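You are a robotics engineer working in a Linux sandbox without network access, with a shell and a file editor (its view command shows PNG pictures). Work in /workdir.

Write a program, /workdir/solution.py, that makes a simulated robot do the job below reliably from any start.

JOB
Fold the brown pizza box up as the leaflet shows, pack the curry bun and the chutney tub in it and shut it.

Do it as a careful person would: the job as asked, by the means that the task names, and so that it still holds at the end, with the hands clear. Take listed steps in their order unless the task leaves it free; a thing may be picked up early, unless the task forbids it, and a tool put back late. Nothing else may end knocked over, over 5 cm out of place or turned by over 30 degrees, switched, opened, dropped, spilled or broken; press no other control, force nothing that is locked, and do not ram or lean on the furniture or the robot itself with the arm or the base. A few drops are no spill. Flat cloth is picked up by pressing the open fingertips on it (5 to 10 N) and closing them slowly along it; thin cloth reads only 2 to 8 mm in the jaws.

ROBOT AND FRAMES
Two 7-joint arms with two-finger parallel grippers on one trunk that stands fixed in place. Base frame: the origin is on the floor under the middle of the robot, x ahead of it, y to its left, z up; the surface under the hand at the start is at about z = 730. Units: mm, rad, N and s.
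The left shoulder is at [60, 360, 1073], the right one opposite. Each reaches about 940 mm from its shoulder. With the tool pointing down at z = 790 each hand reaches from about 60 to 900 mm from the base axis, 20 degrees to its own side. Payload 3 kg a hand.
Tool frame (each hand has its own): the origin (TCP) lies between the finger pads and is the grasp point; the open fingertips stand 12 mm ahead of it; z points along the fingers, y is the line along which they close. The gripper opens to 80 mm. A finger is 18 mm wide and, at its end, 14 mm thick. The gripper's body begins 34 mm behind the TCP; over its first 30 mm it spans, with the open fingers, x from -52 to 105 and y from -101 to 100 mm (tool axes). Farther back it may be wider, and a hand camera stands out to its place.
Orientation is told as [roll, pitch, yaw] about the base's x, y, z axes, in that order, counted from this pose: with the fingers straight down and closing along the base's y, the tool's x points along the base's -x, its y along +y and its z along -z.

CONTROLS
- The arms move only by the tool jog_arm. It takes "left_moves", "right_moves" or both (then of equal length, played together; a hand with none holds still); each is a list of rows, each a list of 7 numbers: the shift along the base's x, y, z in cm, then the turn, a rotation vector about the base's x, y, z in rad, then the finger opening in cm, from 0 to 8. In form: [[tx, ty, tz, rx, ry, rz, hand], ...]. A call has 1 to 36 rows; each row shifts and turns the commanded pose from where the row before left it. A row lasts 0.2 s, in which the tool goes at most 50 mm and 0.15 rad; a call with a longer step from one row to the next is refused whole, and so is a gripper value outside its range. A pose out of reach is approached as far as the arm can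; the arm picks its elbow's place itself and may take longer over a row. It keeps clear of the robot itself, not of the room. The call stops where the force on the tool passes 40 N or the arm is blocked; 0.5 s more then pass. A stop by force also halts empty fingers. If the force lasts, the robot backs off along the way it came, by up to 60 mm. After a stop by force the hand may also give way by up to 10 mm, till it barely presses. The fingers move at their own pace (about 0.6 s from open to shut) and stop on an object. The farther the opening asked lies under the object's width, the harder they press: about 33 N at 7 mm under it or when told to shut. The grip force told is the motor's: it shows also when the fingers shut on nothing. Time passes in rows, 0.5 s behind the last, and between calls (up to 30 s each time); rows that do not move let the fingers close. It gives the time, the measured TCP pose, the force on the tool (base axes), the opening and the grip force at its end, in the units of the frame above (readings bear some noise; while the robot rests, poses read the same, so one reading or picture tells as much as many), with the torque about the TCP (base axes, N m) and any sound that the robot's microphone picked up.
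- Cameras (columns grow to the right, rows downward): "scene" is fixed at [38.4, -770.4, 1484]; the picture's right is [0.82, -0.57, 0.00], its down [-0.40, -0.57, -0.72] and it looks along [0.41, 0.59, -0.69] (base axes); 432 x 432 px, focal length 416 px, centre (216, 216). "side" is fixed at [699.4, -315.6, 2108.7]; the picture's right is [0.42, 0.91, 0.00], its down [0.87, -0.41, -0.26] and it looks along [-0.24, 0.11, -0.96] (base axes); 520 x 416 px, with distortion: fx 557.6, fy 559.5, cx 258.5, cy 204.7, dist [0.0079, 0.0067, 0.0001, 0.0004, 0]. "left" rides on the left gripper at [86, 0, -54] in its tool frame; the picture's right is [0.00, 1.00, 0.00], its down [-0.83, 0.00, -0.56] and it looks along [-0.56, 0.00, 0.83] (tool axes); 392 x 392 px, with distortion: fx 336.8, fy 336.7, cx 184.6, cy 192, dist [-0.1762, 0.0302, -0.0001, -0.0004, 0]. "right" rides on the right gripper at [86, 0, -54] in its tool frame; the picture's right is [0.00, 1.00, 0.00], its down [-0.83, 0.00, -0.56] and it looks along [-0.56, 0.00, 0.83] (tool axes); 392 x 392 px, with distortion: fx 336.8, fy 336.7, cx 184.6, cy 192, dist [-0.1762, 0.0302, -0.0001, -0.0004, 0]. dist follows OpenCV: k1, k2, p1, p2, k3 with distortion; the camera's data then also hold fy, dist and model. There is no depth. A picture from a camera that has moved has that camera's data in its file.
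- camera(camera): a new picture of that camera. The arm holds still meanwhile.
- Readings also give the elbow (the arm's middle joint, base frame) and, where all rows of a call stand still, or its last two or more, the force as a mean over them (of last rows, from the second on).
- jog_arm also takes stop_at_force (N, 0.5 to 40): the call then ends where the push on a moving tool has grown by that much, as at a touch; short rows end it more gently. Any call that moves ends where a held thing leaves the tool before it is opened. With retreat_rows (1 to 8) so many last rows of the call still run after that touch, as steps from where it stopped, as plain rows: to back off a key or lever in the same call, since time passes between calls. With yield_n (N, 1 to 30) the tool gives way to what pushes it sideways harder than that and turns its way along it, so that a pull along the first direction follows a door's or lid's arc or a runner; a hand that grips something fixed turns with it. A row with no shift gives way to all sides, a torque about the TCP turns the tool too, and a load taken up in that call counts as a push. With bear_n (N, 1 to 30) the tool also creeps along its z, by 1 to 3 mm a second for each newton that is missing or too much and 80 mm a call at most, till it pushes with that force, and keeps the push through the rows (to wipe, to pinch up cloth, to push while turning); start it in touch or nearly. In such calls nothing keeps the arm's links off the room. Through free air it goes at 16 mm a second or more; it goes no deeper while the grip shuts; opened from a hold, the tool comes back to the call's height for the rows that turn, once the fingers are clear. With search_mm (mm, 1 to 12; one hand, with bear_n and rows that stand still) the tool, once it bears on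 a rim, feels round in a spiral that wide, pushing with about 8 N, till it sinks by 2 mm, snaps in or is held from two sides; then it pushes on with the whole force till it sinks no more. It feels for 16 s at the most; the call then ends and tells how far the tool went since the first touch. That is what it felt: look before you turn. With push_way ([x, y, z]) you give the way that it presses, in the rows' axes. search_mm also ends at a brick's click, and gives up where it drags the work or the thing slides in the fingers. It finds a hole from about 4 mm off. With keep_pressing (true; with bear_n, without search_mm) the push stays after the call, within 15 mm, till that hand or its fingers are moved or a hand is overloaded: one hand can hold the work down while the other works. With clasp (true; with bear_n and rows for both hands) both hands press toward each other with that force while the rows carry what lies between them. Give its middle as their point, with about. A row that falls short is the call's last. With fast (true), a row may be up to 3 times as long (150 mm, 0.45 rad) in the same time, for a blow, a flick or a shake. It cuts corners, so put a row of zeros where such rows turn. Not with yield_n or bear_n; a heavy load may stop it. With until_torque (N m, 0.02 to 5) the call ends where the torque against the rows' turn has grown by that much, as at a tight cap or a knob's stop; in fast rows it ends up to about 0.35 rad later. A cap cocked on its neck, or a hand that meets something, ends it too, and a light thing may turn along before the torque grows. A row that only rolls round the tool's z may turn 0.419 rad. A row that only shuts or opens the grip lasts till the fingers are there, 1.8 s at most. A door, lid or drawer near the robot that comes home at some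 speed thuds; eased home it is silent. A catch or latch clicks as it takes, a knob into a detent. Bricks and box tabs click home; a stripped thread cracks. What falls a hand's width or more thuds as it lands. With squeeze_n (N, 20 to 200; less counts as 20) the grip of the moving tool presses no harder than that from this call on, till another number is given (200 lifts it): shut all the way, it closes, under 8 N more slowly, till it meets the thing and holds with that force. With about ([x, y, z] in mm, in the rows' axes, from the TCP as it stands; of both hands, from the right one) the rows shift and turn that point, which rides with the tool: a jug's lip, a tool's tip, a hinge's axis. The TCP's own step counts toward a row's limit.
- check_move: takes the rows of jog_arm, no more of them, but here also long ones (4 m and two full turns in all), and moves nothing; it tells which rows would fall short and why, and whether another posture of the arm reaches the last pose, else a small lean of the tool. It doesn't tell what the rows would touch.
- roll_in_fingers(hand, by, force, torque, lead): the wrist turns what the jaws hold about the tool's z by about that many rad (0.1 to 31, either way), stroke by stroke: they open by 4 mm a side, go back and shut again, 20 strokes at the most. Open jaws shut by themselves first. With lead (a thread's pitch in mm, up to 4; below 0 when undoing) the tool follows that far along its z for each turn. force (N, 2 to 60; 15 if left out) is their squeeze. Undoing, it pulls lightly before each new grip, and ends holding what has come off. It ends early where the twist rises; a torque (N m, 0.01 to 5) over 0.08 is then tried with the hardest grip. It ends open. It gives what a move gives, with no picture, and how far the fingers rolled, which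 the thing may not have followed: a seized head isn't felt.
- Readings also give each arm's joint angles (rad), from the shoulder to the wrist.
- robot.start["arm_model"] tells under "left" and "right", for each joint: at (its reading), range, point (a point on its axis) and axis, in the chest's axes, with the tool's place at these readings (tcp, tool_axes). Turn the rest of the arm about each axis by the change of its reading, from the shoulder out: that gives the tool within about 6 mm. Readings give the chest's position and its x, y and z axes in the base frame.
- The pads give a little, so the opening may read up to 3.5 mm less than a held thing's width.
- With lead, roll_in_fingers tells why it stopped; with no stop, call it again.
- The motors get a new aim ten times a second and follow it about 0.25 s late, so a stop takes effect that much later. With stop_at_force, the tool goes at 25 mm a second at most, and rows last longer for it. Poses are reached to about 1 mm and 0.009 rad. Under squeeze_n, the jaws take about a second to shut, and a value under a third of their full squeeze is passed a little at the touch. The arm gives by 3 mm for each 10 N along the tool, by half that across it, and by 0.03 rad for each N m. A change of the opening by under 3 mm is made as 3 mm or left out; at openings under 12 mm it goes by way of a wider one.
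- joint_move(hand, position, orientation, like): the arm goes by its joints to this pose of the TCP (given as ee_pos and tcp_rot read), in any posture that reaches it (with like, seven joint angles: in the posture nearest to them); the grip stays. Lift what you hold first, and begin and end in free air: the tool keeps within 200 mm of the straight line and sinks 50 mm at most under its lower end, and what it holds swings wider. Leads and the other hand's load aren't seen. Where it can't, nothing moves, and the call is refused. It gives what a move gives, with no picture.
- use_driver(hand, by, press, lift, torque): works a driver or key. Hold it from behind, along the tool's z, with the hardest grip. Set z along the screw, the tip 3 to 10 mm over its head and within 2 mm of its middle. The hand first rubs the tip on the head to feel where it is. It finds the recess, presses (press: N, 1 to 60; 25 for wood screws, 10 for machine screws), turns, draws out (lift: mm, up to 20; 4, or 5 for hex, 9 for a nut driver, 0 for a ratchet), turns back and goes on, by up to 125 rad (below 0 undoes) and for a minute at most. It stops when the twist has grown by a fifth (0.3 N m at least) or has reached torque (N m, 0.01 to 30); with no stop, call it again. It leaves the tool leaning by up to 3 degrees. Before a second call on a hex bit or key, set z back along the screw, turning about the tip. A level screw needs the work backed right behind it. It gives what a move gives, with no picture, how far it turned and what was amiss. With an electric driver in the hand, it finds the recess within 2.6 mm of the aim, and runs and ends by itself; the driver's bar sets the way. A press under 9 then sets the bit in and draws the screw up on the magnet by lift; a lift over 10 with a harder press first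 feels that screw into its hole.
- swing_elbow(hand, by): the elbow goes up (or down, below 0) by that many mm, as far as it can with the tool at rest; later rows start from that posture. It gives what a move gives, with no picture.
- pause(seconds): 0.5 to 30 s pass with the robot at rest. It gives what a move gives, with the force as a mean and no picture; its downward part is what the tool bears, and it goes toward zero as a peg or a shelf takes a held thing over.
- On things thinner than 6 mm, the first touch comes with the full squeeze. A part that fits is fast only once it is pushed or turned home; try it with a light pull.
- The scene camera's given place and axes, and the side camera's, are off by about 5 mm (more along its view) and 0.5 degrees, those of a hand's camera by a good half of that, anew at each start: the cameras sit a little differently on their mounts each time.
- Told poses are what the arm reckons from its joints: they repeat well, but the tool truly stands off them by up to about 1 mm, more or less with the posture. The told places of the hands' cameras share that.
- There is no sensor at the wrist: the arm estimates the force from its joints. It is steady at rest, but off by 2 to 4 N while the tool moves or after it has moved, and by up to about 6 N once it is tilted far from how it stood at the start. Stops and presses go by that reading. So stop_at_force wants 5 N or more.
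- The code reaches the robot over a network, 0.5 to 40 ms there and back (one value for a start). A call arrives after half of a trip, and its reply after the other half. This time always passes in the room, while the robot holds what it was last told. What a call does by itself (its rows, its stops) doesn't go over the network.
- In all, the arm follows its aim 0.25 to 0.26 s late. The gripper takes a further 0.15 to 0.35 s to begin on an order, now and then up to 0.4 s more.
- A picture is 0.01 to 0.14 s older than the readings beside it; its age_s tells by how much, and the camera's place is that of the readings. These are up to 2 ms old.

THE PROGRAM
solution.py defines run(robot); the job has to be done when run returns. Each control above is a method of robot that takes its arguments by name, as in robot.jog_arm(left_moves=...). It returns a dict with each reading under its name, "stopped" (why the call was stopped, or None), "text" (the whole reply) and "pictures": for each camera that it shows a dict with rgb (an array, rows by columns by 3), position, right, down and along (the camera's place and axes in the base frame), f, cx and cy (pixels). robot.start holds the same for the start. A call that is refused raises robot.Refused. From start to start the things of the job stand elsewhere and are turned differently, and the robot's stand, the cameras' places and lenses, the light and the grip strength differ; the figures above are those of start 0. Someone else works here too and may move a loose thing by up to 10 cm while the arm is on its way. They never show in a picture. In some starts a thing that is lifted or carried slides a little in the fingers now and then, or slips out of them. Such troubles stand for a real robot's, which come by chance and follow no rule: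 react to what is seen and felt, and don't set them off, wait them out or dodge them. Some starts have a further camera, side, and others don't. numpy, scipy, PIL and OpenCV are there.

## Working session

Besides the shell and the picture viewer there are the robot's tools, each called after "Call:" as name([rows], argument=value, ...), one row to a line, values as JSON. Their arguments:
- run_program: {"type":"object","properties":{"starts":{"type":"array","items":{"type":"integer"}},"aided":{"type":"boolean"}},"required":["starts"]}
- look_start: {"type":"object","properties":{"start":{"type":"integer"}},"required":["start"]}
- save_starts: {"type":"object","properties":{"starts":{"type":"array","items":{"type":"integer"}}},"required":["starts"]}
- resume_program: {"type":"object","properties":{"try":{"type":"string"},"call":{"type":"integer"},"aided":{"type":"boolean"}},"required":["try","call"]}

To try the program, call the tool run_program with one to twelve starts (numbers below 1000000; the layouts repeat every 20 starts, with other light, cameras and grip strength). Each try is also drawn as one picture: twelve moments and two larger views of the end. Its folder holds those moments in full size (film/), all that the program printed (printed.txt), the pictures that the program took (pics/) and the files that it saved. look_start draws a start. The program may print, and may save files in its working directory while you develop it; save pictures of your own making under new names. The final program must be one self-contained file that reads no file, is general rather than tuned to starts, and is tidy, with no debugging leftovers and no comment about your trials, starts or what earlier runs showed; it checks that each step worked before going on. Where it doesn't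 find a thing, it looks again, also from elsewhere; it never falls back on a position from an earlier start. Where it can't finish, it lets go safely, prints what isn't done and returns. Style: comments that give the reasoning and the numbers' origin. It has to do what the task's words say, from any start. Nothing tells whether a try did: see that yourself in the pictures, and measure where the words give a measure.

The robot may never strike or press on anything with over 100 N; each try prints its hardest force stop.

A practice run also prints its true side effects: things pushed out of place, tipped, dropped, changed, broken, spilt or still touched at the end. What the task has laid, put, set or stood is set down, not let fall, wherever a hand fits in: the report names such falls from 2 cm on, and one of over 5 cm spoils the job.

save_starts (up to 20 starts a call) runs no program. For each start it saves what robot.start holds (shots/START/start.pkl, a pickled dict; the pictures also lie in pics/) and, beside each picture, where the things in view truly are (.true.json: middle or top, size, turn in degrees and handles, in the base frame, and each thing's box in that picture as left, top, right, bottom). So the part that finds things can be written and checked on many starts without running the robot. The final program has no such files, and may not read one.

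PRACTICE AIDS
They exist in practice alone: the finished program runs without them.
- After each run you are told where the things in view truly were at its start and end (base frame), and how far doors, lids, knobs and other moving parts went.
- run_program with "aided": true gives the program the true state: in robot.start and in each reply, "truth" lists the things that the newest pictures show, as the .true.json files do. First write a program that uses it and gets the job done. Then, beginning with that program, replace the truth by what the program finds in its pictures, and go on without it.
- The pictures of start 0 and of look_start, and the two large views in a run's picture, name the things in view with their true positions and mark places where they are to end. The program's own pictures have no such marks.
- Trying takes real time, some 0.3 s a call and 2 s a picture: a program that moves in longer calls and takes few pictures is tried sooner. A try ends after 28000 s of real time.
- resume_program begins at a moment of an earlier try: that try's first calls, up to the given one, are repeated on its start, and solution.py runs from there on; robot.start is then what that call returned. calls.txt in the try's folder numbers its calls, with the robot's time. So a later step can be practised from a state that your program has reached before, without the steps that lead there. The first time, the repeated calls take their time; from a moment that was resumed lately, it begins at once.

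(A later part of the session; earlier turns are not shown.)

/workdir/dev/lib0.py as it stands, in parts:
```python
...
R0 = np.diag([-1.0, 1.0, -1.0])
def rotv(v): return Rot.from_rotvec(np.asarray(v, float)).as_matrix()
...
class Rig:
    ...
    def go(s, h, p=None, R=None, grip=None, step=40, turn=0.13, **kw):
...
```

Call:
run_program(starts=[0], aided=true)

```text
start 0: the program ran to its end; ended at 16 s after 20 calls; force stops 0; side effects: none; picture: runs/002_start0/film.png
truly, at the start (base frame, mm): brown pizza box middle [393.0, -231.0, 731.0], turned -177.0 degrees; curry bun middle [467.0, 179.0, 757.0], turned 24.0 degrees; brown pizza box inside top [393.0, -233.0, 733.0], turned -177.0 degrees; chutney tub middle [511.0, 78.0, 756.0], turned 24.0 degrees; serving board middle [483.0, 142.0, 736.0], turned 24.0 degrees; brown pizza box left back ear middle [507.0, -338.0, 731.0], turned to 0.0 degrees (shut 90.0, open 0.0); pizza box leaflet middle [713.0, -348.0, 863.0], turned -89.0 degrees; brown pizza box left side middle [501.0, -226.0, 731.0], turned to 0.0 degrees (shut 90.0, open 0.0); brown pizza box back wall middle [399.0, -344.0, 731.0], turned to -0.0 degrees (shut 90.0, open 0.0); brown pizza box left lid wing middle [503.0, -450.0, 731.0], turned to 0.0 degrees (shut 90.0, open 0.0); brown pizza box lid middle [405.0, -452.0, 731.0], turned to 0.0 degrees (shut 90.0, open 0.0); brown pizza box left front ear middle [494.0, -110.0, 731.0], turned to -0.0 degrees (shut 90.0, open 0.0); brown pizza box right back ear middle [291.0, -350.0, 731.0], turned to 0.0 degrees (shut 90.0, open 0.0); teal t-shirt middle [521.0, 490.0, 752.0], its own corners (two of the hem, then the upper outer ends) [[471.0, 467.0, 733.0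], [526.0, 496.0, 732.0], [554.0, 428.0, 731.0], [478.0, 605.0, 731.0]], the middle of its top edge [567.0, 525.0, 732.0], 22% lying open; brown pizza box front wall middle [387.0, -118.0, 731.0], turned to -0.0 degrees (shut 90.0, open 0.0); brown pizza box right side middle [285.0, -237.0, 731.0], turned to 0.0 degrees (shut 90.0, open 0.0)
truly, at the end (base frame, mm): brown pizza box middle [393.0, -231.0, 731.0], turned -177.0 degrees; curry bun middle [467.0, 179.0, 757.0], turned 24.0 degrees; brown pizza box inside top [393.0, -233.0, 733.0], turned -177.0 degrees; chutney tub middle [511.0, 78.0, 756.0], turned 24.0 degrees; brown pizza box lid middle [405.0, -452.0, 731.0], turned to 0.0 degrees (shut 90.0, open 0.0); brown pizza box left lid wing middle [503.0, -450.0, 731.0], turned to 0.0 degrees (shut 90.0, open 0.0); brown pizza box back wall middle [399.0, -344.0, 731.0], turned to -0.0 degrees (shut 90.0, open 0.0); brown pizza box left back ear middle [507.0, -338.0, 731.0], turned to 0.0 degrees (shut 90.0, open 0.0); brown pizza box lid flap middle [410.0, -556.0, 731.0], turned to 0.0 degrees (shut 90.0, open 0.0); brown pizza box right lid wing middle [307.0, -461.0, 731.0], turned to 0.0 degrees (shut 90.0, open 0.0); brown pizza box right back ear middle [291.0, -350.0, 731.0], turned to 0.0 degrees (shut 90.0, open 0.0); serving board middle [483.0, 142.0, 736.0], turned 24.0 degrees; brown pizza box left side middle [501.0, -226.0, 731.0], turned to 0.0 degrees (shut 90.0, open 0.0); pizza box leaflet middle [713.0, -348.0, 863.0], turned -89.0 degrees; brown pizza box right side middle [285.0, -237.0, 731.0], turned to 0.0 degrees (shut 90.0, open 0.0); teal t-shirt middle [521.0, 490.0, 752.0], its own corners (two of the hem, then the upper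 outer ends) [[471.0, 467.0, 733.0], [526.0, 496.0, 732.0], [554.0, 428.0, 731.0], [478.0, 605.0, 731.0]], the middle of its top edge [567.0, 525.0, 732.0], 22% lying open
truly, parts that move: brown pizza box left back ear turns from 90 (shut) to 0 (open) degrees: 0 at the start, 0 to 0 on the way, 0 at the end; brown pizza box left side turns from 90 (shut) to 0 (open) degrees: 0 at the start, 0 to 0 on the way, 0 at the end; brown pizza box back wall turns from 90 (shut) to 0 (open) degrees: -0 at the start, -0 to -0 on the way, -0 at the end; brown pizza box left lid wing turns from 90 (shut) to 0 (open) degrees: 0 at the start, 0 to 0 on the way, 0 at the end; brown pizza box lid turns from 90 (shut) to 0 (open) degrees: 0 at the start, 0 to 0 on the way, 0 at the end; brown pizza box left front ear turns from 90 (shut) to 0 (open) degrees: -0 at the start, -0 to -0 on the way, -0 at the end; brown pizza box right back ear turns from 90 (shut) to 0 (open) degrees: 0 at the start, 0 to 0 on the way, 0 at the end; brown pizza box front wall turns from 90 (shut) to 0 (open) degrees: -0 at the start, -0 to -0 on the way, -0 at the end
0.0, -0.002, 0.002]
left_contact_force: [-0.3, -0.4, -0.2]
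left_wrist_torque: [0.24, -0.02, -0.14]
left_opening: 80.1
left_grip_force: 0.2
left_joint angles: [0.182, 0.229, 0.082, 2.056, -0.026, 0.857, 0.281]
left_elbow: [207.9, 326.0, 1361.9]
right_ee_pos: [442.5, -189.1, 911.8]
right_tcp_rot: [-0.002, 0.504, 0.0]
right_contact_force: [-0.7, -0.8, 0.8]
right_wrist_torque: [0.2, -0.12, -0.2]
right_opening: 80.1
right_grip_force: 0.1
right_joint angles: [-0.401, 0.185, 0.759, 2.311, 0.056, 1.169, 0.346]
right_elbow: [190.0, -353.1, 1373.1]
right joints allow a turn about the tool's z of: [1.745, -4.712]
chest position: [-0.1, 0.2, 1073.2]
chest axes: [[1.0, 0.0001, 0.0002], [-0.0001, 1.0, 0.0], [-0.0002, 0.0, 1.0]] ['stopped', 'text', 'time', 'left_ee_pos', 'left_tcp_rot', 'left_contact_force', 'left_wrist_torque', 'left_opening', 'left_grip_force', 'left_joint angles', 'left_elbow', 'right_ee_pos', 'right_tcp_rot', 'right_contact_force', 'right_wrist_torque', 'right_opening', 'right_grip_force', 'right_joint angles', 'right_elbow', "right joints allow a turn about the tool's z of", 'chest position', 'chest axes', 'truth', 'pictures'] []
taken ['stopped', 'text', 'taken', 'truth', 'pictures'] ['right']
time: 15.8
left_ee_pos: [624.8, 209.2, 967.1]
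left_tcp_rot: [0.0, -0.002, 0.002]
left_contact_force: [-0.3, -0.4, 0.2]
left_wrist_torque: [0.1, 0.1, -0.16]
left_opening: 80.1
left_grip_force: 0.1
left_joint angles: [0.182, 0.229, 0.082, 2.056, -0.026, 0.857, 0.281]
left_elbow: [207.9, 326.0, 1361.9]
right_ee_pos: [442.7, -439.9, 910.4]
right_tcp_rot: [0.007, 0.504, 0.002]
right_contact_force: [-0.4, 0.6, 0.0]
right_wrist_torque: [0.0, 0.03, -0.03]
right_opening: 80.1
right_grip_force: 0.0
right_joint angles: [-0.646, 0.091, 0.475, 2.382, -0.124, 1.182, -0.087]
right_elbow: [164.2, -390.9, 1381.0]
right joints allow a turn about the tool's z of: [2.094, -3.491]
chest position: [0.1, 0.3, 1073.2]
chest axes: [[1.0, -0.0001, 0.0], [0.0001, 1.0, -0.0001], [0.0, 0.0001, 1.0]] ['stopped', 'text', 'time', 'left_ee_pos', 'left_tcp_rot', 'left_contact_force', 'left_wrist_torque', 'left_opening', 'left_grip_force', 'left_joint angles', 'left_elbow', 'right_ee_pos', 'right_tcp_rot', 'right_contact_force', 'right_wrist_torque', 'right_opening', 'right_grip_force', 'right_joint angles', 'right_elbow', "right joints allow a turn about the tool's z of", 'chest position', 'chest axes', 'truth', 'pictures'] []
taken ['stopped', 'text', 'taken', 'truth', 'pictures'] ['right']
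```

```bash
cd /workdir; ls runs runs/002_start0 runs/002_start0/pics; cat runs/002_start0/calls.txt | cut -c1-200 | head; python3 -c "
from PIL import Image
import glob
fs=sorted(glob.glob('runs/002_start0/pics/*right.png'))
print(fs)
fs=fs[-10:]
W=Image.new('RGB',(588*3,588*2))
for i,f in enumerate(fs[1:7]):
    W.paste(Image.open(f).rotate(180).resize((588,588),Image.LANCZOS),((i%3)*588,(i//3)*588))
W.save('tmp/a.png')
W=Image.new('RGB',(588*3,588))
for i,f in enumerate(fs[7:10]):
    W.paste(Image.open(f).resize((588,588),Image.LANCZOS),((i%3)*588,(i//3)*588))
W.save('tmp/b.png')
"
```

```text
runs:
002_start0

runs/002_start0:
calls.txt
film
film.png
pics
printed.txt
solution.py

runs/002_start0/pics:
000_left.json
000_left.png
000_right.json
000_right.png
000_scene.json
000_scene.png
000_side.json
000_side.png
002_right.json
002_right.png
004_right.json
004_right.png
006_right.json
006_right.png
009_right.json
009_right.png
011_right.json
011_right.png
013_right.json
013_right.png
015_right.json
015_right.png
018_right.json
018_right.png
020_right.json
020_right.png
022_right.json
022_right.png
1 1.4 s jog_arm
2 1.4 s camera
3 2.9 s jog_arm
4 2.9 s camera
5 4.5 s jog_arm
6 4.5 s camera
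7 5.9 s jog_arm
8 5.9 s camera
9 7.8 s jog_arm
10 7.8 s camera
['runs/002_start0/pics/000_right.png', 'runs/002_start0/pics/002_right.png', 'runs/002_start0/pics/004_right.png', 'runs/002_start0/pics/006_right.png', 'runs/002_start0/pics/009_right.png', 'runs/002_start0/pics/011_right.png', 'runs/002_start0/pics/013_right.png', 'runs/002_start0/pics/015_right.png', 'runs/002_start0/pics/018_right.png', 'runs/002_start0/pics/020_right.png', 'runs/002_start0/pics/022_right.png']
```

View /workdir/tmp/a.png

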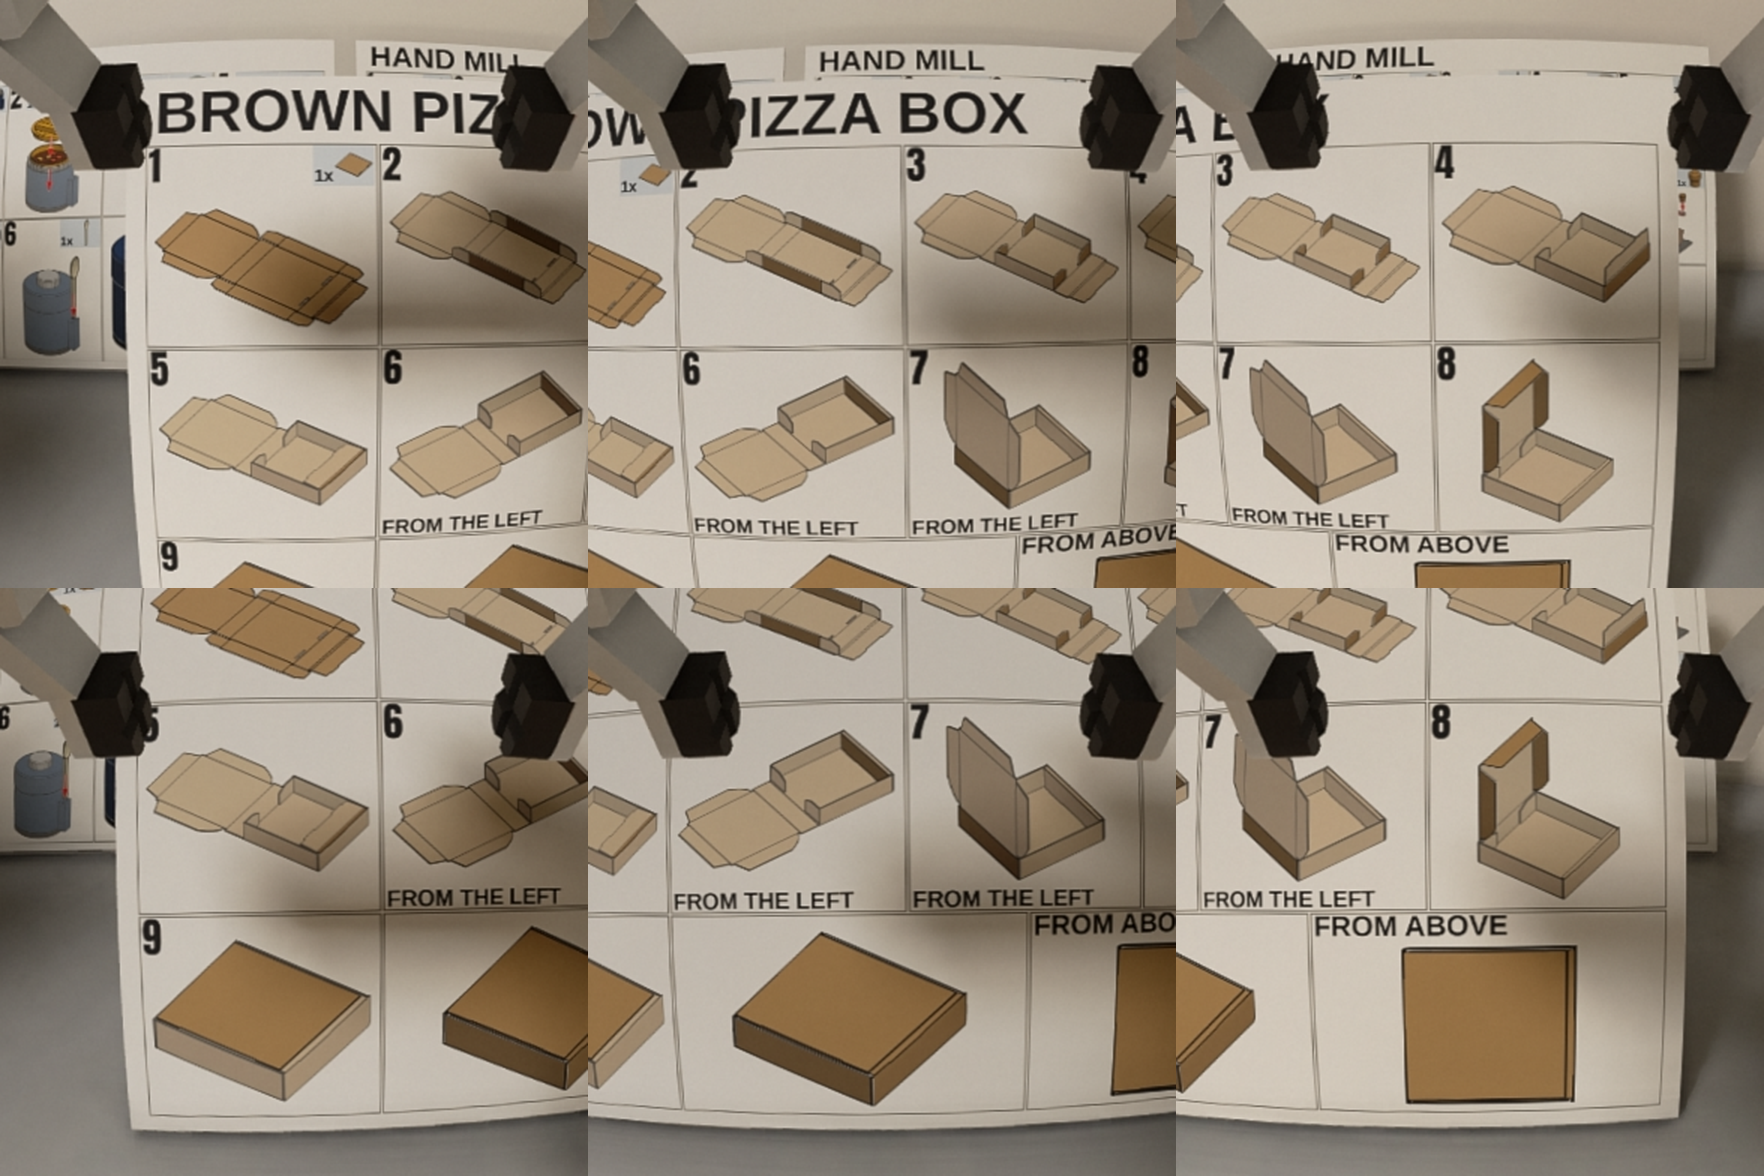

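View /workdir/tmp/b.png

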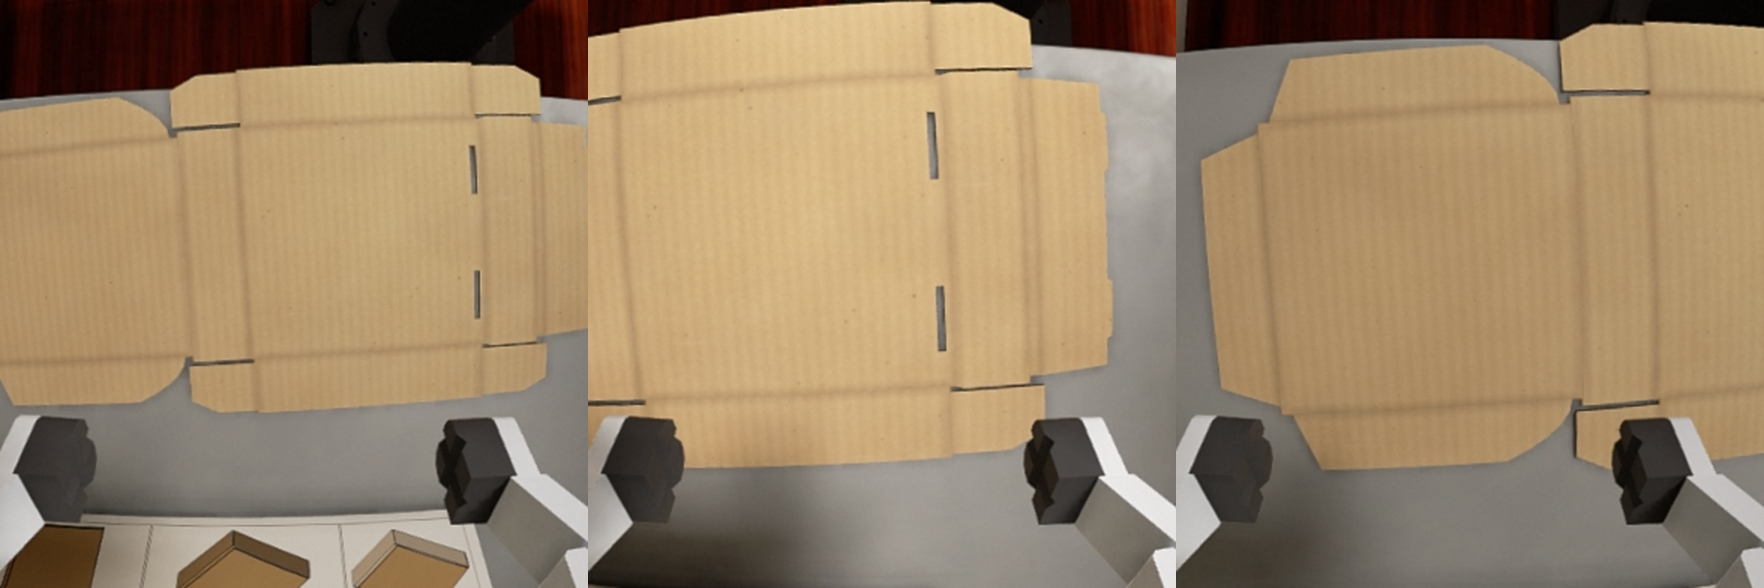

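```bash
cd /workdir; cat > dev/vis.py <<'E'
import numpy as np, cv2, json
from PIL import Image
def load(path):
    p=json.load(open(path.replace('.png','.json')))
    p={k:(np.array(v,float) if isinstance(v,list) else v) for k,v in p.items()}
    p['rgb']=np.array(Image.open(path).convert('RGB'))
    return p
def project(pic,P):
    d=np.asarray(P,float)-pic['position']
    z=d@pic['along']; x=d@pic['right']/z; y=d@pic['down']/z
    if 'dist' in pic:
        k1,k2,p1,p2,k3=pic['dist']; r2=x*x+y*y; g=1+k1*r2+k2*r2*r2+k3*r2**3
        x,y=x*g+2*p1*x*y+p2*(r2+2*x*x), y*g+p1*(r2+2*y*y)+2*p2*x*y
    return np.stack([pic['cx']+pic['f']*x,pic['cy']+pic.get('fy',pic['f'])*y],-1)
def rectify(pic,c,yaw,urange,vrange,z,s):
    u=np.arange(urange[0],urange[1],1/s); v=np.arange(vrange[0],vrange[1],1/s)
    V,U=np.meshgrid(v,u)
    cs,sn=np.cos(yaw),np.sin(yaw)
    P=np.stack([c[0]+cs*U-sn*V,c[1]+sn*U+cs*V,np.full_like(U,z)],-1)
    q=project(pic,P).astype(np.float32)
    return cv2.remap(pic['rgb'],q[...,0]-0.5,q[...,1]-0.5,cv2.INTER_CUBIC)
E
cat > tmp/r.py <<'E'
import sys; sys.path.insert(0,'dev')
from vis import *
for n,vr in (('020',(-140,200)),('022',(-370,-30))):
    p=load(f'runs/002_start0/pics/{n}_right.png')
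    s=4
    im=rectify(p,(393,-231),np.radians(2.9),(-140,140),vr,733,s)
    for u in range(-140,140,20):
        cv2.line(im,(0,(u+140)*s),(12,(u+140)*s),(0,0,255),1); cv2.putText(im,str(u),(14,(u+140)*s+4),0,0.4,(0,0,255))
        for v in range(vr[0]//20*20,vr[1],20): cv2.circle(im,((v-vr[0])*s,(u+140)*s),1,(0,0,255),-1)
    for v in range(vr[0]//20*20,vr[1],20):
        cv2.putText(im,str(v),((v-vr[0])*s-10,12),0,0.4,(0,0,255))
    Image.fromarray(im).save(f'tmp/r{n}.png')
E
python3 tmp/r.py; python3 - <<'E'
import json,glob,numpy as np
acc={}
for i in range(20):
    T={}
    for f in glob.glob(f'/workdir/shots/{i}/pics/*.true.json'):
        for t in json.load(open(f))['things']: T[t['name']]=t
    b=T['brown pizza box']; c=np.array(b['centre']); 
    y=np.radians(b['yaw']+180)
    R=np.array([[np.cos(y),np.sin(y),0],[-np.sin(y),np.cos(y),0],[0,0,1]])
    for n,t in T.items():
        if 'pivot' in t:
            acc.setdefault(n,[]).append(np.r_[R@(np.array(t['centre'])-c),R@(np.array(t['pivot'])-c),R@np.array(t['axis']),t['shut_open'], R@(np.array(t.get('handles',[c])[0])-c)])
np.set_printoptions(suppress=True,linewidth=200,precision=1)
for n,a in acc.items(): print(n[16:].ljust(18),len(a),np.mean(a,0))
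E
```

```text
left back ear      20 [ 108.2 -112.4   -0.1  108.9  -88.    -0.1   -1.    -0.     0.    90.     0.    99.2 -130.5   -0.1]
left side          20 [108.2   0.1  -0.1  86.4   0.2  -0.1   0.   -1.    0.   90.    0.    0.    0.    0. ]
back wall          20 [   0.2 -113.3   -0.1    0.2  -91.6   -0.1   -1.    -0.     0.    90.     0.     0.     0.     0. ]
left lid wing      19 [  99.  -224.    -0.2   82.4 -221.2   -0.2    0.    -1.     0.    90.     0.   109.4 -233.4   -0.2]
lid                16 [   0.5 -221.2   -0.1    0.3 -134.6   -0.1   -1.    -0.     0.    90.     0.     0.     0.     0. ]
left front ear     19 [107.7 115.7   0.1 108.6  88.4   0.1   1.    0.    0.   90.    0.   98.9 136.4   0.1]
right back ear     15 [-107.7 -112.9   -0.1 -108.6  -88.3   -0.1   -1.    -0.     0.    90.     0.  -103.5 -130.6   -0.1]
front wall         13 [ -0.  113.4   0.1  -0.1  91.7   0.1   1.    0.    0.   90.    0.    0.    0.    0. ]
right side         10 [-108.2   -0.1    0.   -86.4   -0.2    0.    -0.     1.     0.    90.     0.     0.     0.     0. ]
wall top           14 [ -0.  138.2   0.   -0.2 134.7   0.1   1.    0.    0.   90.    0.    0.    0.    0. ]
inner wall         12 [ -0.2 162.8  -0.2  -0.3 141.6  -0.1   1.    0.    0.   90.    0.   -0.3 175.9  -0.2]
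right front ear    3 [-108.4  115.     0.3 -109.1   87.8    0.3    1.     0.     0.    90.     0.  -104.2  135.9    0.3]
lid flap           8 [   0.5 -324.7    0.     0.7 -307.5    0.    -1.    -0.     0.    90.     0.     1.  -334.4    0. ]
right lid wing     7 [ -97.7 -224.4    0.   -81.3 -221.6    0.    -0.     1.     0.    90.     0.  -108.1 -233.8    0. ]
```

View /workdir/tmp/r020.png

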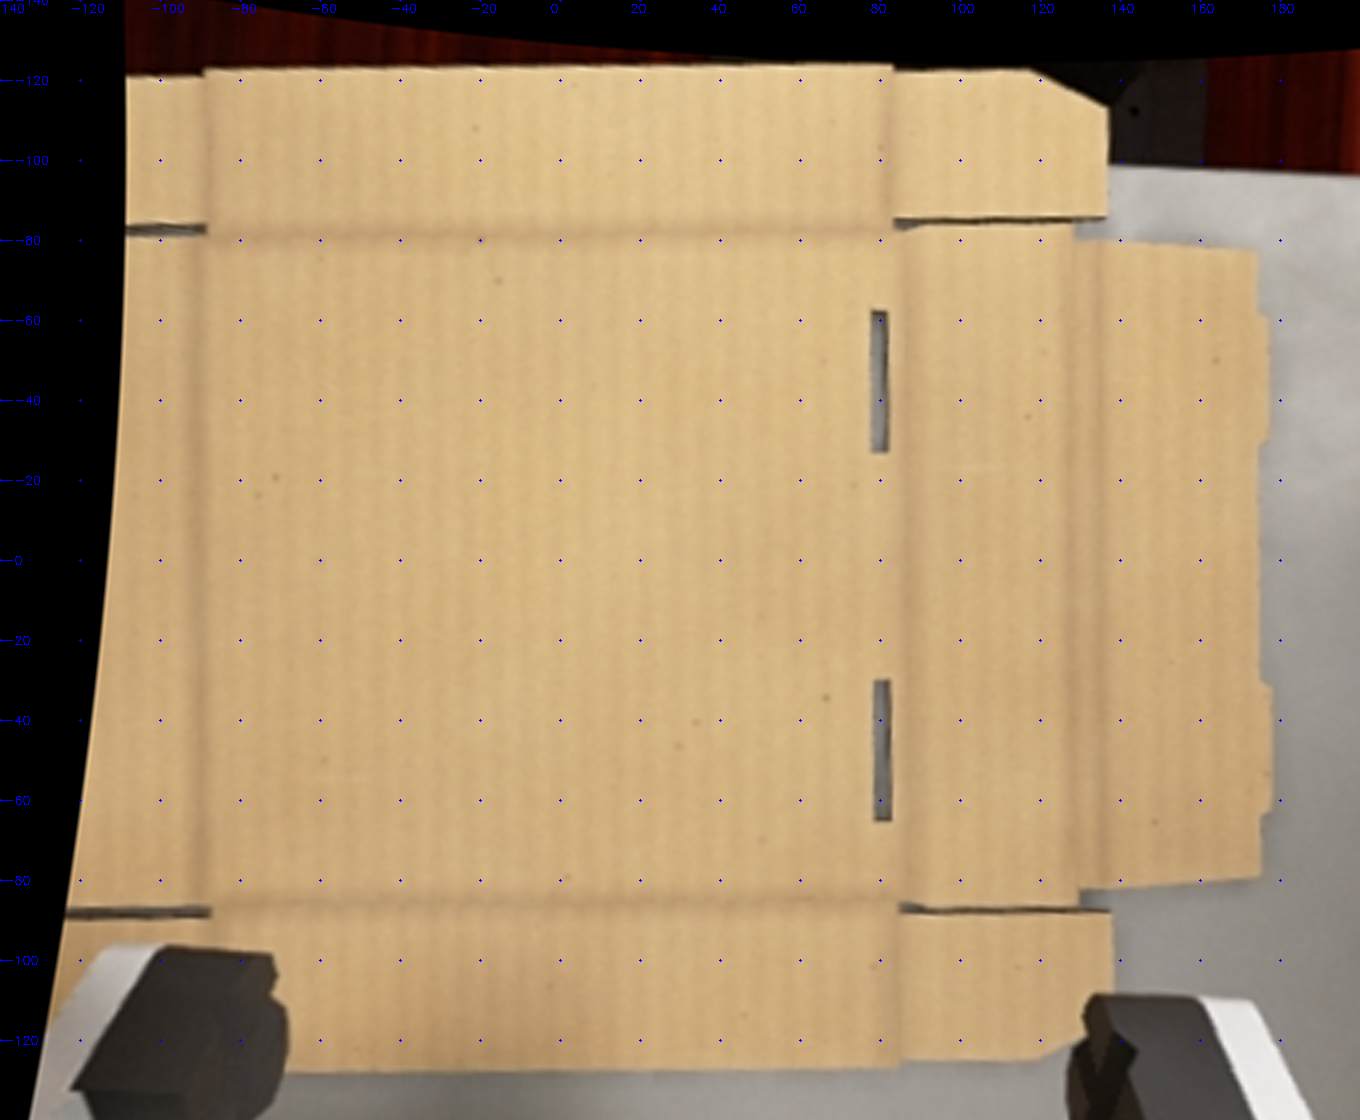

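View /workdir/tmp/r022.png

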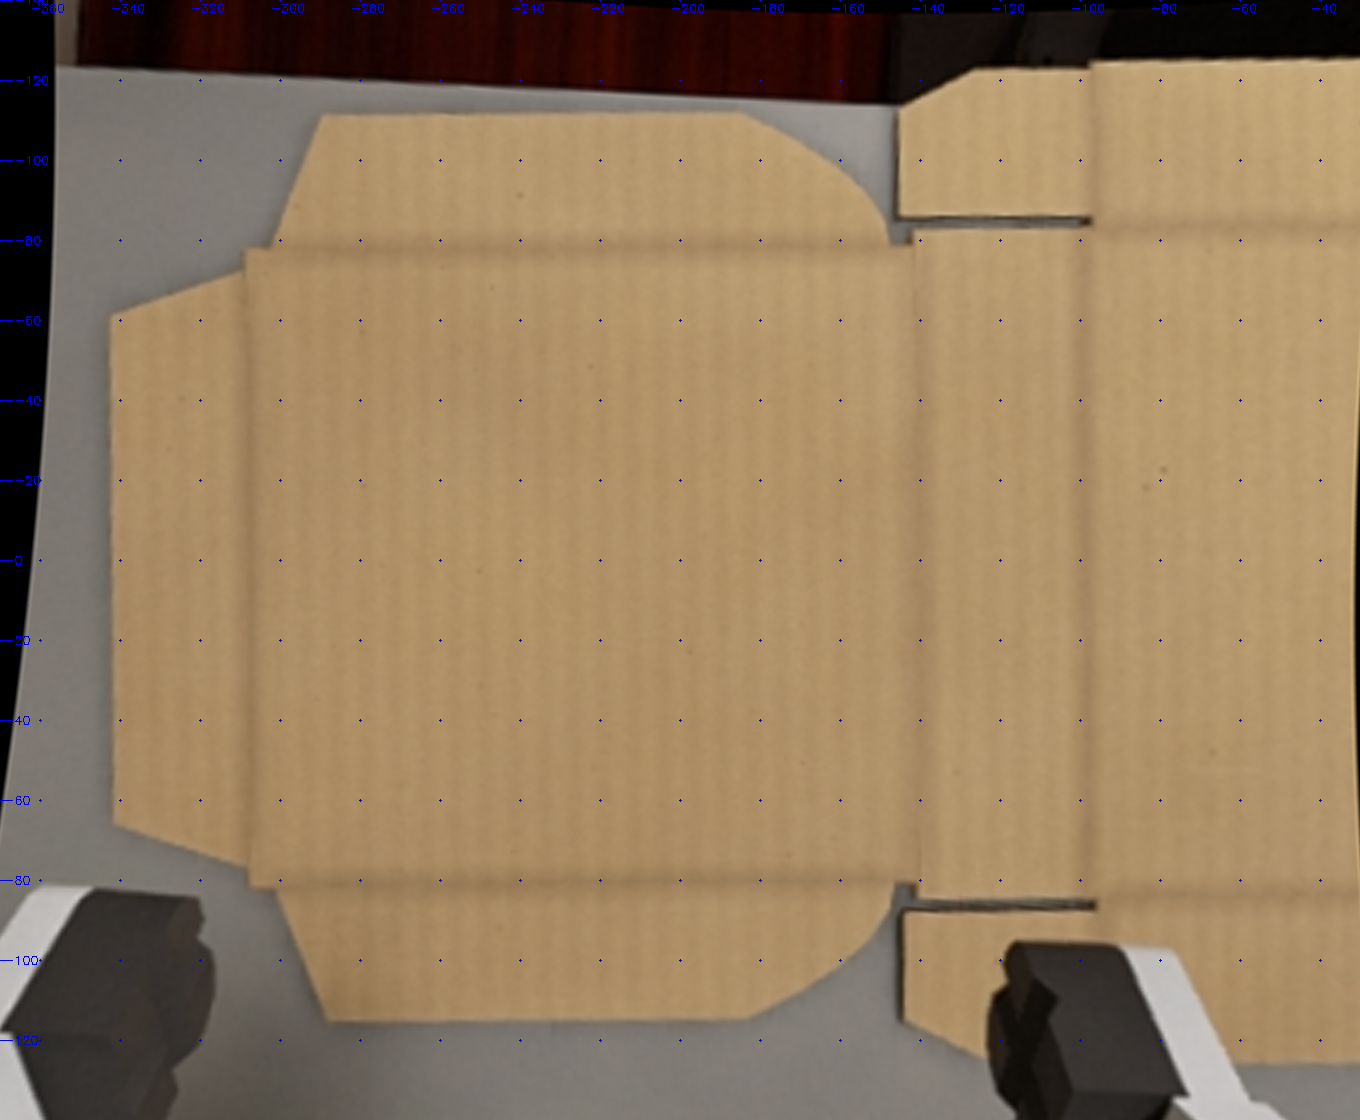

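```bash
cd /workdir; pip list 2>/dev/null | head -30; which gcc g++ cc; cat dev/lib0.py > solution.py; cat >> solution.py <<'E'
def run(robot):
    g = Rig(robot)
    f = open('log.txt','w')
    def show(tag, r, h='right'):
        print(tag, r['time'], r[h+'_ee_pos'], r[h+'_tcp_rot'], r[h+'_contact_force'], r[h+'_opening'], r['stopped'], file=f)
    Z=[0,0,0,0,0,0,0]
    # fingertip pictures
    g.go('right',[450,-120,850],R0,grip=0)
    Rl = rotv([0,0,-np.pi/2]) @ rotv([0,-0.6,0]) @ R0
    g.go('left',[450,150,950],Rl, grip=80)
    r=g.go('left',[450,10,850],Rl); print(r['text'],file=f)
    robot.camera(camera='left')
    g.go('left',[450,150,950],Rl, grip=80)
    g.go('right',[450,-120,850],rotv([0,0,-np.pi/2])@R0,grip=0)
    r=g.go('left',[450,70,850],Rl); print(r['text'],file=f)
    robot.camera(camera='left')
    robot.camera(camera='scene')
    g.go('left',[450,250,950],R0)
    r=g.go('right',[400,-450,760],R0); show('above',r)
    for i in range(3):
        r=g.last=robot.jog_arm(right_moves=[Z]); show('zero',r)
    r=g.go('right',[400,-450,735],R0,step=2,stop_at_force=6); show('touch',r); print(r['text'],file=f)
    for i in range(2):
        r=g.last=robot.jog_arm(right_moves=[Z]*3); show('zero',r)
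    for i in range(4):
        r=g.last=robot.jog_arm(right_moves=[[0,0,-0.15,0,0,0,0]]+[Z]*3); show('down1.5',r)
    for i in range(3):
        r=g.last=robot.jog_arm(right_moves=[Z]*3); show('zero',r)
    for i in range(2):
        r=g.last=robot.jog_arm(left_moves=[[1,0,0,0,0,0,8]]*3); show('left moves',r)
    r=g.last=robot.jog_arm(right_moves=[Z]*5,bear_n=15,keep_pressing=True); show('bear',r); print(r['text'],file=f)
    for i in range(2):
        r=g.last=robot.jog_arm(left_moves=[[-1,0,0,0,0,0,8]]*3); show('left moves',r)
    r=g.last=robot.jog_arm(right_moves=[[0.5,0,0,0,0,0,0]]*4,bear_n=8); show('slide',r)
    print([ (t['name'],t['centre']) for t in r['truth'] if 'centre' in t],file=f)
    r=robot.camera(camera='scene')
    print([ (t['name'],t['centre']) for t in r['truth'] if 'centre' in t],file=f)
    r=g.last=robot.jog_arm(right_moves=[[0,0,2,0,0,0,0]]*4); show('up',r)
    print(robot.check_move(left_moves=[[0,-60,0,0,0,0,8]]),file=f)
    print([m for m in dir(robot) if not m.startswith('_')],file=f)
E
```

```text
which: no gcc in (/usr/local/sbin:/usr/local/bin:/usr/sbin:/usr/bin:/sbin:/bin)
which: no g++ in (/usr/local/sbin:/usr/local/bin:/usr/sbin:/usr/bin:/sbin:/bin)
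which: no cc in (/usr/local/sbin:/usr/local/bin:/usr/sbin:/usr/bin:/sbin:/bin)
```

Call:
run_program(starts=[0], aided=true)

```text
start 0: the program ran to its end; ended at 42 s after 33 calls; force stops 1, the hardest at 40 N; side effects: none; picture: runs/003_start0/film.png
truly, at the start (base frame, mm): brown pizza box middle [393.0, -231.0, 731.0], turned -177.0 degrees; curry bun middle [467.0, 179.0, 757.0], turned 24.0 degrees; brown pizza box inside top [393.0, -233.0, 733.0], turned -177.0 degrees; chutney tub middle [511.0, 78.0, 756.0], turned 24.0 degrees; serving board middle [483.0, 142.0, 736.0], turned 24.0 degrees; brown pizza box left back ear middle [507.0, -338.0, 731.0], turned to 0.0 degrees (shut 90.0, open 0.0); pizza box leaflet middle [713.0, -348.0, 863.0], turned -89.0 degrees; brown pizza box left side middle [501.0, -226.0, 731.0], turned to 0.0 degrees (shut 90.0, open 0.0); brown pizza box back wall middle [399.0, -344.0, 731.0], turned to -0.0 degrees (shut 90.0, open 0.0); brown pizza box left lid wing middle [503.0, -450.0, 731.0], turned to 0.0 degrees (shut 90.0, open 0.0); brown pizza box lid middle [405.0, -452.0, 731.0], turned to 0.0 degrees (shut 90.0, open 0.0); brown pizza box left front ear middle [494.0, -110.0, 731.0], turned to -0.0 degrees (shut 90.0, open 0.0); brown pizza box right back ear middle [291.0, -350.0, 731.0], turned to 0.0 degrees (shut 90.0, open 0.0); teal t-shirt middle [521.0, 490.0, 752.0], its own corners (two of the hem, then the upper outer ends) [[471.0, 467.0, 733.0], [526.0, 496.0, 732.0], [554.0, 428.0, 731.0], [478.0, 605.0, 731.0]], the middle of its top edge [567.0, 525.0, 732.0], 22% lying open; brown pizza box front wall middle [387.0, -118.0, 731.0], turned to -0.0 degrees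 (shut 90.0, open 0.0); brown pizza box right side middle [285.0, -237.0, 731.0], turned to 0.0 degrees (shut 90.0, open 0.0)
truly, at the end (base frame, mm): brown pizza box middle [394.0, -231.0, 732.0], turned -177.0 degrees; curry bun middle [467.0, 179.0, 757.0], turned 24.0 degrees; brown pizza box inside top [394.0, -233.0, 733.0], turned -177.0 degrees; chutney tub middle [511.0, 78.0, 756.0], turned 24.0 degrees; brown pizza box lid middle [406.0, -452.0, 731.0], turned to 0.0 degrees (shut 90.0, open 0.0); brown pizza box right lid wing middle [308.0, -460.0, 732.0], turned to 0.1 degrees (shut 90.0, open 0.0); brown pizza box left lid wing middle [505.0, -450.0, 732.0], turned to 0.1 degrees (shut 90.0, open 0.0); brown pizza box lid flap middle [412.0, -555.0, 732.0], turned to 0.1 degrees (shut 90.0, open 0.0); brown pizza box back wall middle [400.0, -344.0, 732.0], turned to -0.0 degrees (shut 90.0, open 0.0); brown pizza box right back ear middle [293.0, -349.0, 732.0], turned to 0.0 degrees (shut 90.0, open 0.0); brown pizza box left back ear middle [508.0, -338.0, 732.0], turned to 0.0 degrees (shut 90.0, open 0.0); serving board middle [483.0, 142.0, 736.0], turned 24.0 degrees; brown pizza box right side middle [286.0, -237.0, 732.0], turned to 0.0 degrees (shut 90.0, open 0.0); brown pizza box left side middle [502.0, -225.0, 732.0], turned to -0.0 degrees (shut 90.0, open 0.0); teal t-shirt middle [521.0, 490.0, 752.0], its own corners (two of the hem, then the upper outer ends) [[471.0, 467.0, 733.0], [526.0, 496.0, 732.0], [554.0, 428.0, 731.0], [478.0, 605.0, 731.0]], the middle of its top edge [567.0, 525.0, 732.0], 22% lying open; pizza box leaflet middle [713.0, -348.0, 863.0], turned -89.0 degrees
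truly, parts that move: brown pizza box left back ear turns from 90 (shut) to 0 (open) degrees: 0 at the start, 0 to 0 on the way, 0 at the end; brown pizza box left side turns from 90 (shut) to 0 (open) degrees: 0 at the start, 0 to 0 on the way, -0 at the end; brown pizza box back wall turns from 90 (shut) to 0 (open) degrees: -0 at the start, -0 to -0 on the way, -0 at the end; brown pizza box left lid wing turns from 90 (shut) to 0 (open) degrees: 0 at the start, 0 to 0.1 on the way, 0.1 at the end; brown pizza box lid turns from 90 (shut) to 0 (open) degrees: 0 at the start, 0 to 0 on the way, 0 at the end; brown pizza box left front ear turns from 90 (shut) to 0 (open) degrees: -0 at the start, -0 to -0 on the way, -0 at the end; brown pizza box right back ear turns from 90 (shut) to 0 (open) degrees: 0 at the start, 0 to 0 on the way, 0 at the end; brown pizza box front wall turns from 90 (shut) to 0 (open) degrees: -0 at the start, -0 to -0 on the way, -0 at the end
```

```bash
cd /workdir; grep -v -e chest -e elbow -e torque -e grip_force runs/003_start0/log.txt | cut -c1-400; ls runs/003_start0/pics; python3 -c "
from PIL import Image
import glob
fs=sorted(glob.glob('runs/003_start0/pics/*.png'))[4:7]
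W=Image.new('RGB',(588*3,588))
for i,f in enumerate(fs):
    W.paste(Image.open(f).rotate(180 if 'left' in f else 0).resize((588,588),Image.LANCZOS),((i%3)*588,(i//3)*588))
W.save('tmp/a.png')
"; python3 -c "
import pkgutil
print([m.name for m in pkgutil.iter_modules() if 'site-packages' in str(m.module_finder)])"
```

```text
time: 6.6
left_ee_pos: [449.8, 10.1, 849.8]
left_tcp_rot: [-0.005, -0.599, -1.569]
left_contact_force: [-1.9, -0.8, -0.6]
left_opening: 80.1
left_joint angles: [0.393, 0.307, 0.326, 2.374, 1.361, 0.367, -2.157]
right_ee_pos: [449.5, -119.5, 850.4]
right_tcp_rot: [-0.002, 0.0, -0.002]
right_contact_force: [-0.7, -0.7, 0.1]
right_opening: 0.0
right_joint angles: [0.234, 0.175, 0.302, 2.541, -0.127, 0.438, 0.646]
left joints allow a turn about the tool's z of: [3.491, -4.189]
time: 12.6
left_ee_pos: [449.4, 69.8, 850.2]
left_tcp_rot: [0.007, -0.597, -1.58]
left_contact_force: [-1.4, -0.1, 0.1]
left_opening: 80.1
left_joint angles: [0.326, 0.229, 0.279, 2.475, 1.372, 0.433, -2.265]
right_ee_pos: [449.5, -119.8, 849.6]
right_tcp_rot: [0.005, -0.003, -1.567]
right_contact_force: [-0.3, -0.8, 0.2]
right_opening: 0.0
right_joint angles: [0.744, 0.169, -0.18, 2.543, 0.059, 0.428, 2.079]
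left joints allow a turn about the tool's z of: [1.396, -4.363]
above 18.8 [399.6, -450.3, 760.1] [0.0, 0.0, 0.007] [-0.2, 0.0, 0.5] 0.0 None
zero 19.5 [399.8, -449.9, 760.3] [-0.002, 0.0, 0.002] [-0.3, 0.4, 0.2] 0.0 None
zero 20.2 [399.8, -450.0, 760.3] [-0.002, 0.0, 0.002] [-0.4, 0.3, 0.2] 0.0 None
zero 20.9 [399.8, -450.0, 760.3] [-0.002, 0.0, 0.002] [-0.3, 0.3, 0.2] 0.0 None
touch 23.4 [400.3, -450.0, 745.4] [-0.002, 0.0, 0.002] [-0.4, -0.9, 0.0] 0.0 stopped in row 10 (right hand): the force on the tool changed by as much as was asked; the commanded pose now lies on the row's line, as far along as the tool got
time: 23.4
left_ee_pos: [449.7, 251.0, 950.5]
left_tcp_rot: [0.005, -0.004, 0.004]
left_contact_force: [-1.9, -0.5, 0.5]
left_opening: 80.1
left_joint angles: [0.01, -0.241, 0.274, 2.679, 0.091, 0.696, 0.211]
right_ee_pos: [400.3, -450.0, 745.4]
right_tcp_rot: [-0.002, 0.0, 0.002]
right_contact_force: [-0.4, -0.9, 0.0]
right_opening: 0.0
right_joint angles: [-0.267, 0.368, -0.009, 2.798, -0.077, -0.024, -0.201]
right joints allow a turn about the tool's z of: [3.316, -4.363]
stopped in row 10 (right hand): the force on the tool changed by as much as was asked; the commanded pose now lies on the row's line, as far along as the tool got
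zero 24.5 [400.3, -450.0, 745.4] [-0.002, 0.0, 0.002] [-0.8, -0.9, 0.1] 0.0 None
zero 25.6 [400.3, -450.0, 745.4] [-0.002, 0.0, 0.002] [-0.8, -0.8, 0.2] 0.0 None
down1.5 26.9 [400.4, -450.0, 745.3] [-0.002, -0.002, 0.002] [-2.0, -0.7, 5.6] 0.0 None
down1.5 28.3 [400.4, -450.0, 745.3] [-0.002, -0.002, 0.002] [-2.7, -0.4, 8.6] 0.0 None
down1.5 29.6 [400.4, -450.0, 745.3] [-0.002, -0.002, 0.002] [-3.5, -0.4, 11.4] 0.0 None
down1.5 30.9 [400.4, -450.0, 745.2] [-0.002, -0.002, 0.002] [-4.9, 0.0, 17.2] 0.0 None
zero 32.0 [400.4, -450.0, 745.2] [-0.002, -0.002, 0.002] [-4.8, -0.2, 17.2] 0.0 None
zero 33.1 [400.4, -450.0, 745.2] [-0.002, -0.002, 0.002] [-4.8, -0.2, 17.0] 0.0 None
zero 34.2 [400.4, -450.0, 745.2] [-0.002, -0.002, 0.002] [-4.7, 0.0, 17.1] 0.0 None
left moves 35.3 [400.4, -450.0, 745.2] [-0.002, -0.002, 0.002] [-4.7, -0.4, 17.0] 0.0 None
left moves 36.4 [400.4, -450.0, 745.2] [-0.002, -0.002, 0.002] [-5.0, -0.2, 17.7] 0.0 None
bear 38.0 [400.4, -450.0, 745.2] [-0.002, -0.002, 0.002] [-4.1, -0.3, 14.6] 0.0 None
time: 38.0
left_ee_pos: [509.7, 251.1, 950.7]
left_tcp_rot: [0.005, -0.004, 0.005]
left_contact_force: [-2.1, -0.6, -0.4]
left_mean force: [-2.09, -0.59, -0.37]
left_opening: 80.1
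left_joint angles: [-0.024, -0.07, 0.265, 2.496, 0.017, 0.712, 0.23]
right_ee_pos: [400.4, -450.0, 745.2]
right_tcp_rot: [-0.002, -0.002, 0.002]
right_contact_force: [-4.1, -0.3, 14.6]
right_mean force: [-4.19, -0.21, 14.86]
right_still pressing with: 15
right_opening: 0.0
right_joint angles: [-0.267, 0.37, -0.01, 2.796, -0.077, -0.026, -0.201]
right joints allow a turn about the tool's z of: [3.316, -4.363]
left moves 39.1 [400.5, -450.0, 745.2] [-0.002, -0.002, 0.002] [-3.2, 0.1, 13.6] 0.0 None
left moves 40.2 [400.5, -450.0, 745.2] [-0.002, -0.002, 0.002] [-3.4, -0.3, 13.7] 0.0 None
slide 41.1 [402.0, -449.8, 745.4] [-0.002, 0.0, 0.002] [-0.8, -0.3, 2.5] 9.9 stopped in row 2 (right hand): the force on the tool passed its limit at 40 N (the readings are from after the stop); the commanded pose is now the measured one
[('brown pizza box', [394.0, -231.0, 731.0]), ('curry bun', [467.0, 179.0, 757.0]), ('chutney tub', [511.0, 78.0, 756.0]), ('brown pizza box lid', [406.0, -452.0, 731.0]), ('brown pizza box right lid wing', [308.0, -460.0, 732.0]), ('brown pizza box left lid wing', [505.0, -450.0, 732.0]), ('brown pizza box lid flap', [412.0, -555.0, 732.0]), ('brown pizza box back wall', [400.0, -344.0, 731.0]), 
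[('brown pizza box', [394.0, -231.0, 731.0]), ('curry bun', [467.0, 179.0, 757.0]), ('chutney tub', [511.0, 78.0, 756.0]), ('brown pizza box lid', [406.0, -452.0, 731.0]), ('brown pizza box right lid wing', [308.0, -460.0, 732.0]), ('brown pizza box left lid wing', [505.0, -450.0, 732.0]), ('brown pizza box lid flap', [412.0, -555.0, 732.0]), ('brown pizza box back wall', [400.0, -344.0, 731.0]), 
up 42.4 [401.5, -450.2, 824.6] [-0.002, 0.0, 0.0] [-0.3, -1.2, -0.4] 0.0 None
{'stopped': None, 'text': 'left hand would fall short: row 1 (row 1: the arm would meet the other arm; short by 64.0 mm and 0.0 rad; no clear posture reaches the last pose from here)', 'left hand would fall short': 'row 1 (row 1: the arm would meet the other arm; short by 64.0 mm and 0.0 rad; no clear posture reaches the last pose from here)', 'truth': [{'name': 'brown pizza box', 'centre': [394.0
['Refused', 'start']
000_left.json
000_left.png
000_right.json
000_right.png
000_scene.json
000_scene.png
000_side.json
000_side.png
005_left.json
005_left.png
010_left.json
010_left.png
011_scene.json
011_scene.png
038_scene.json
038_scene.png
['OpenGL', 'PIL', 'absl', 'etils', 'fsspec', 'glfw', 'importlib_resources', 'mujoco', 'numpy', 'scipy', 'typing_extensions', 'zipp']
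```

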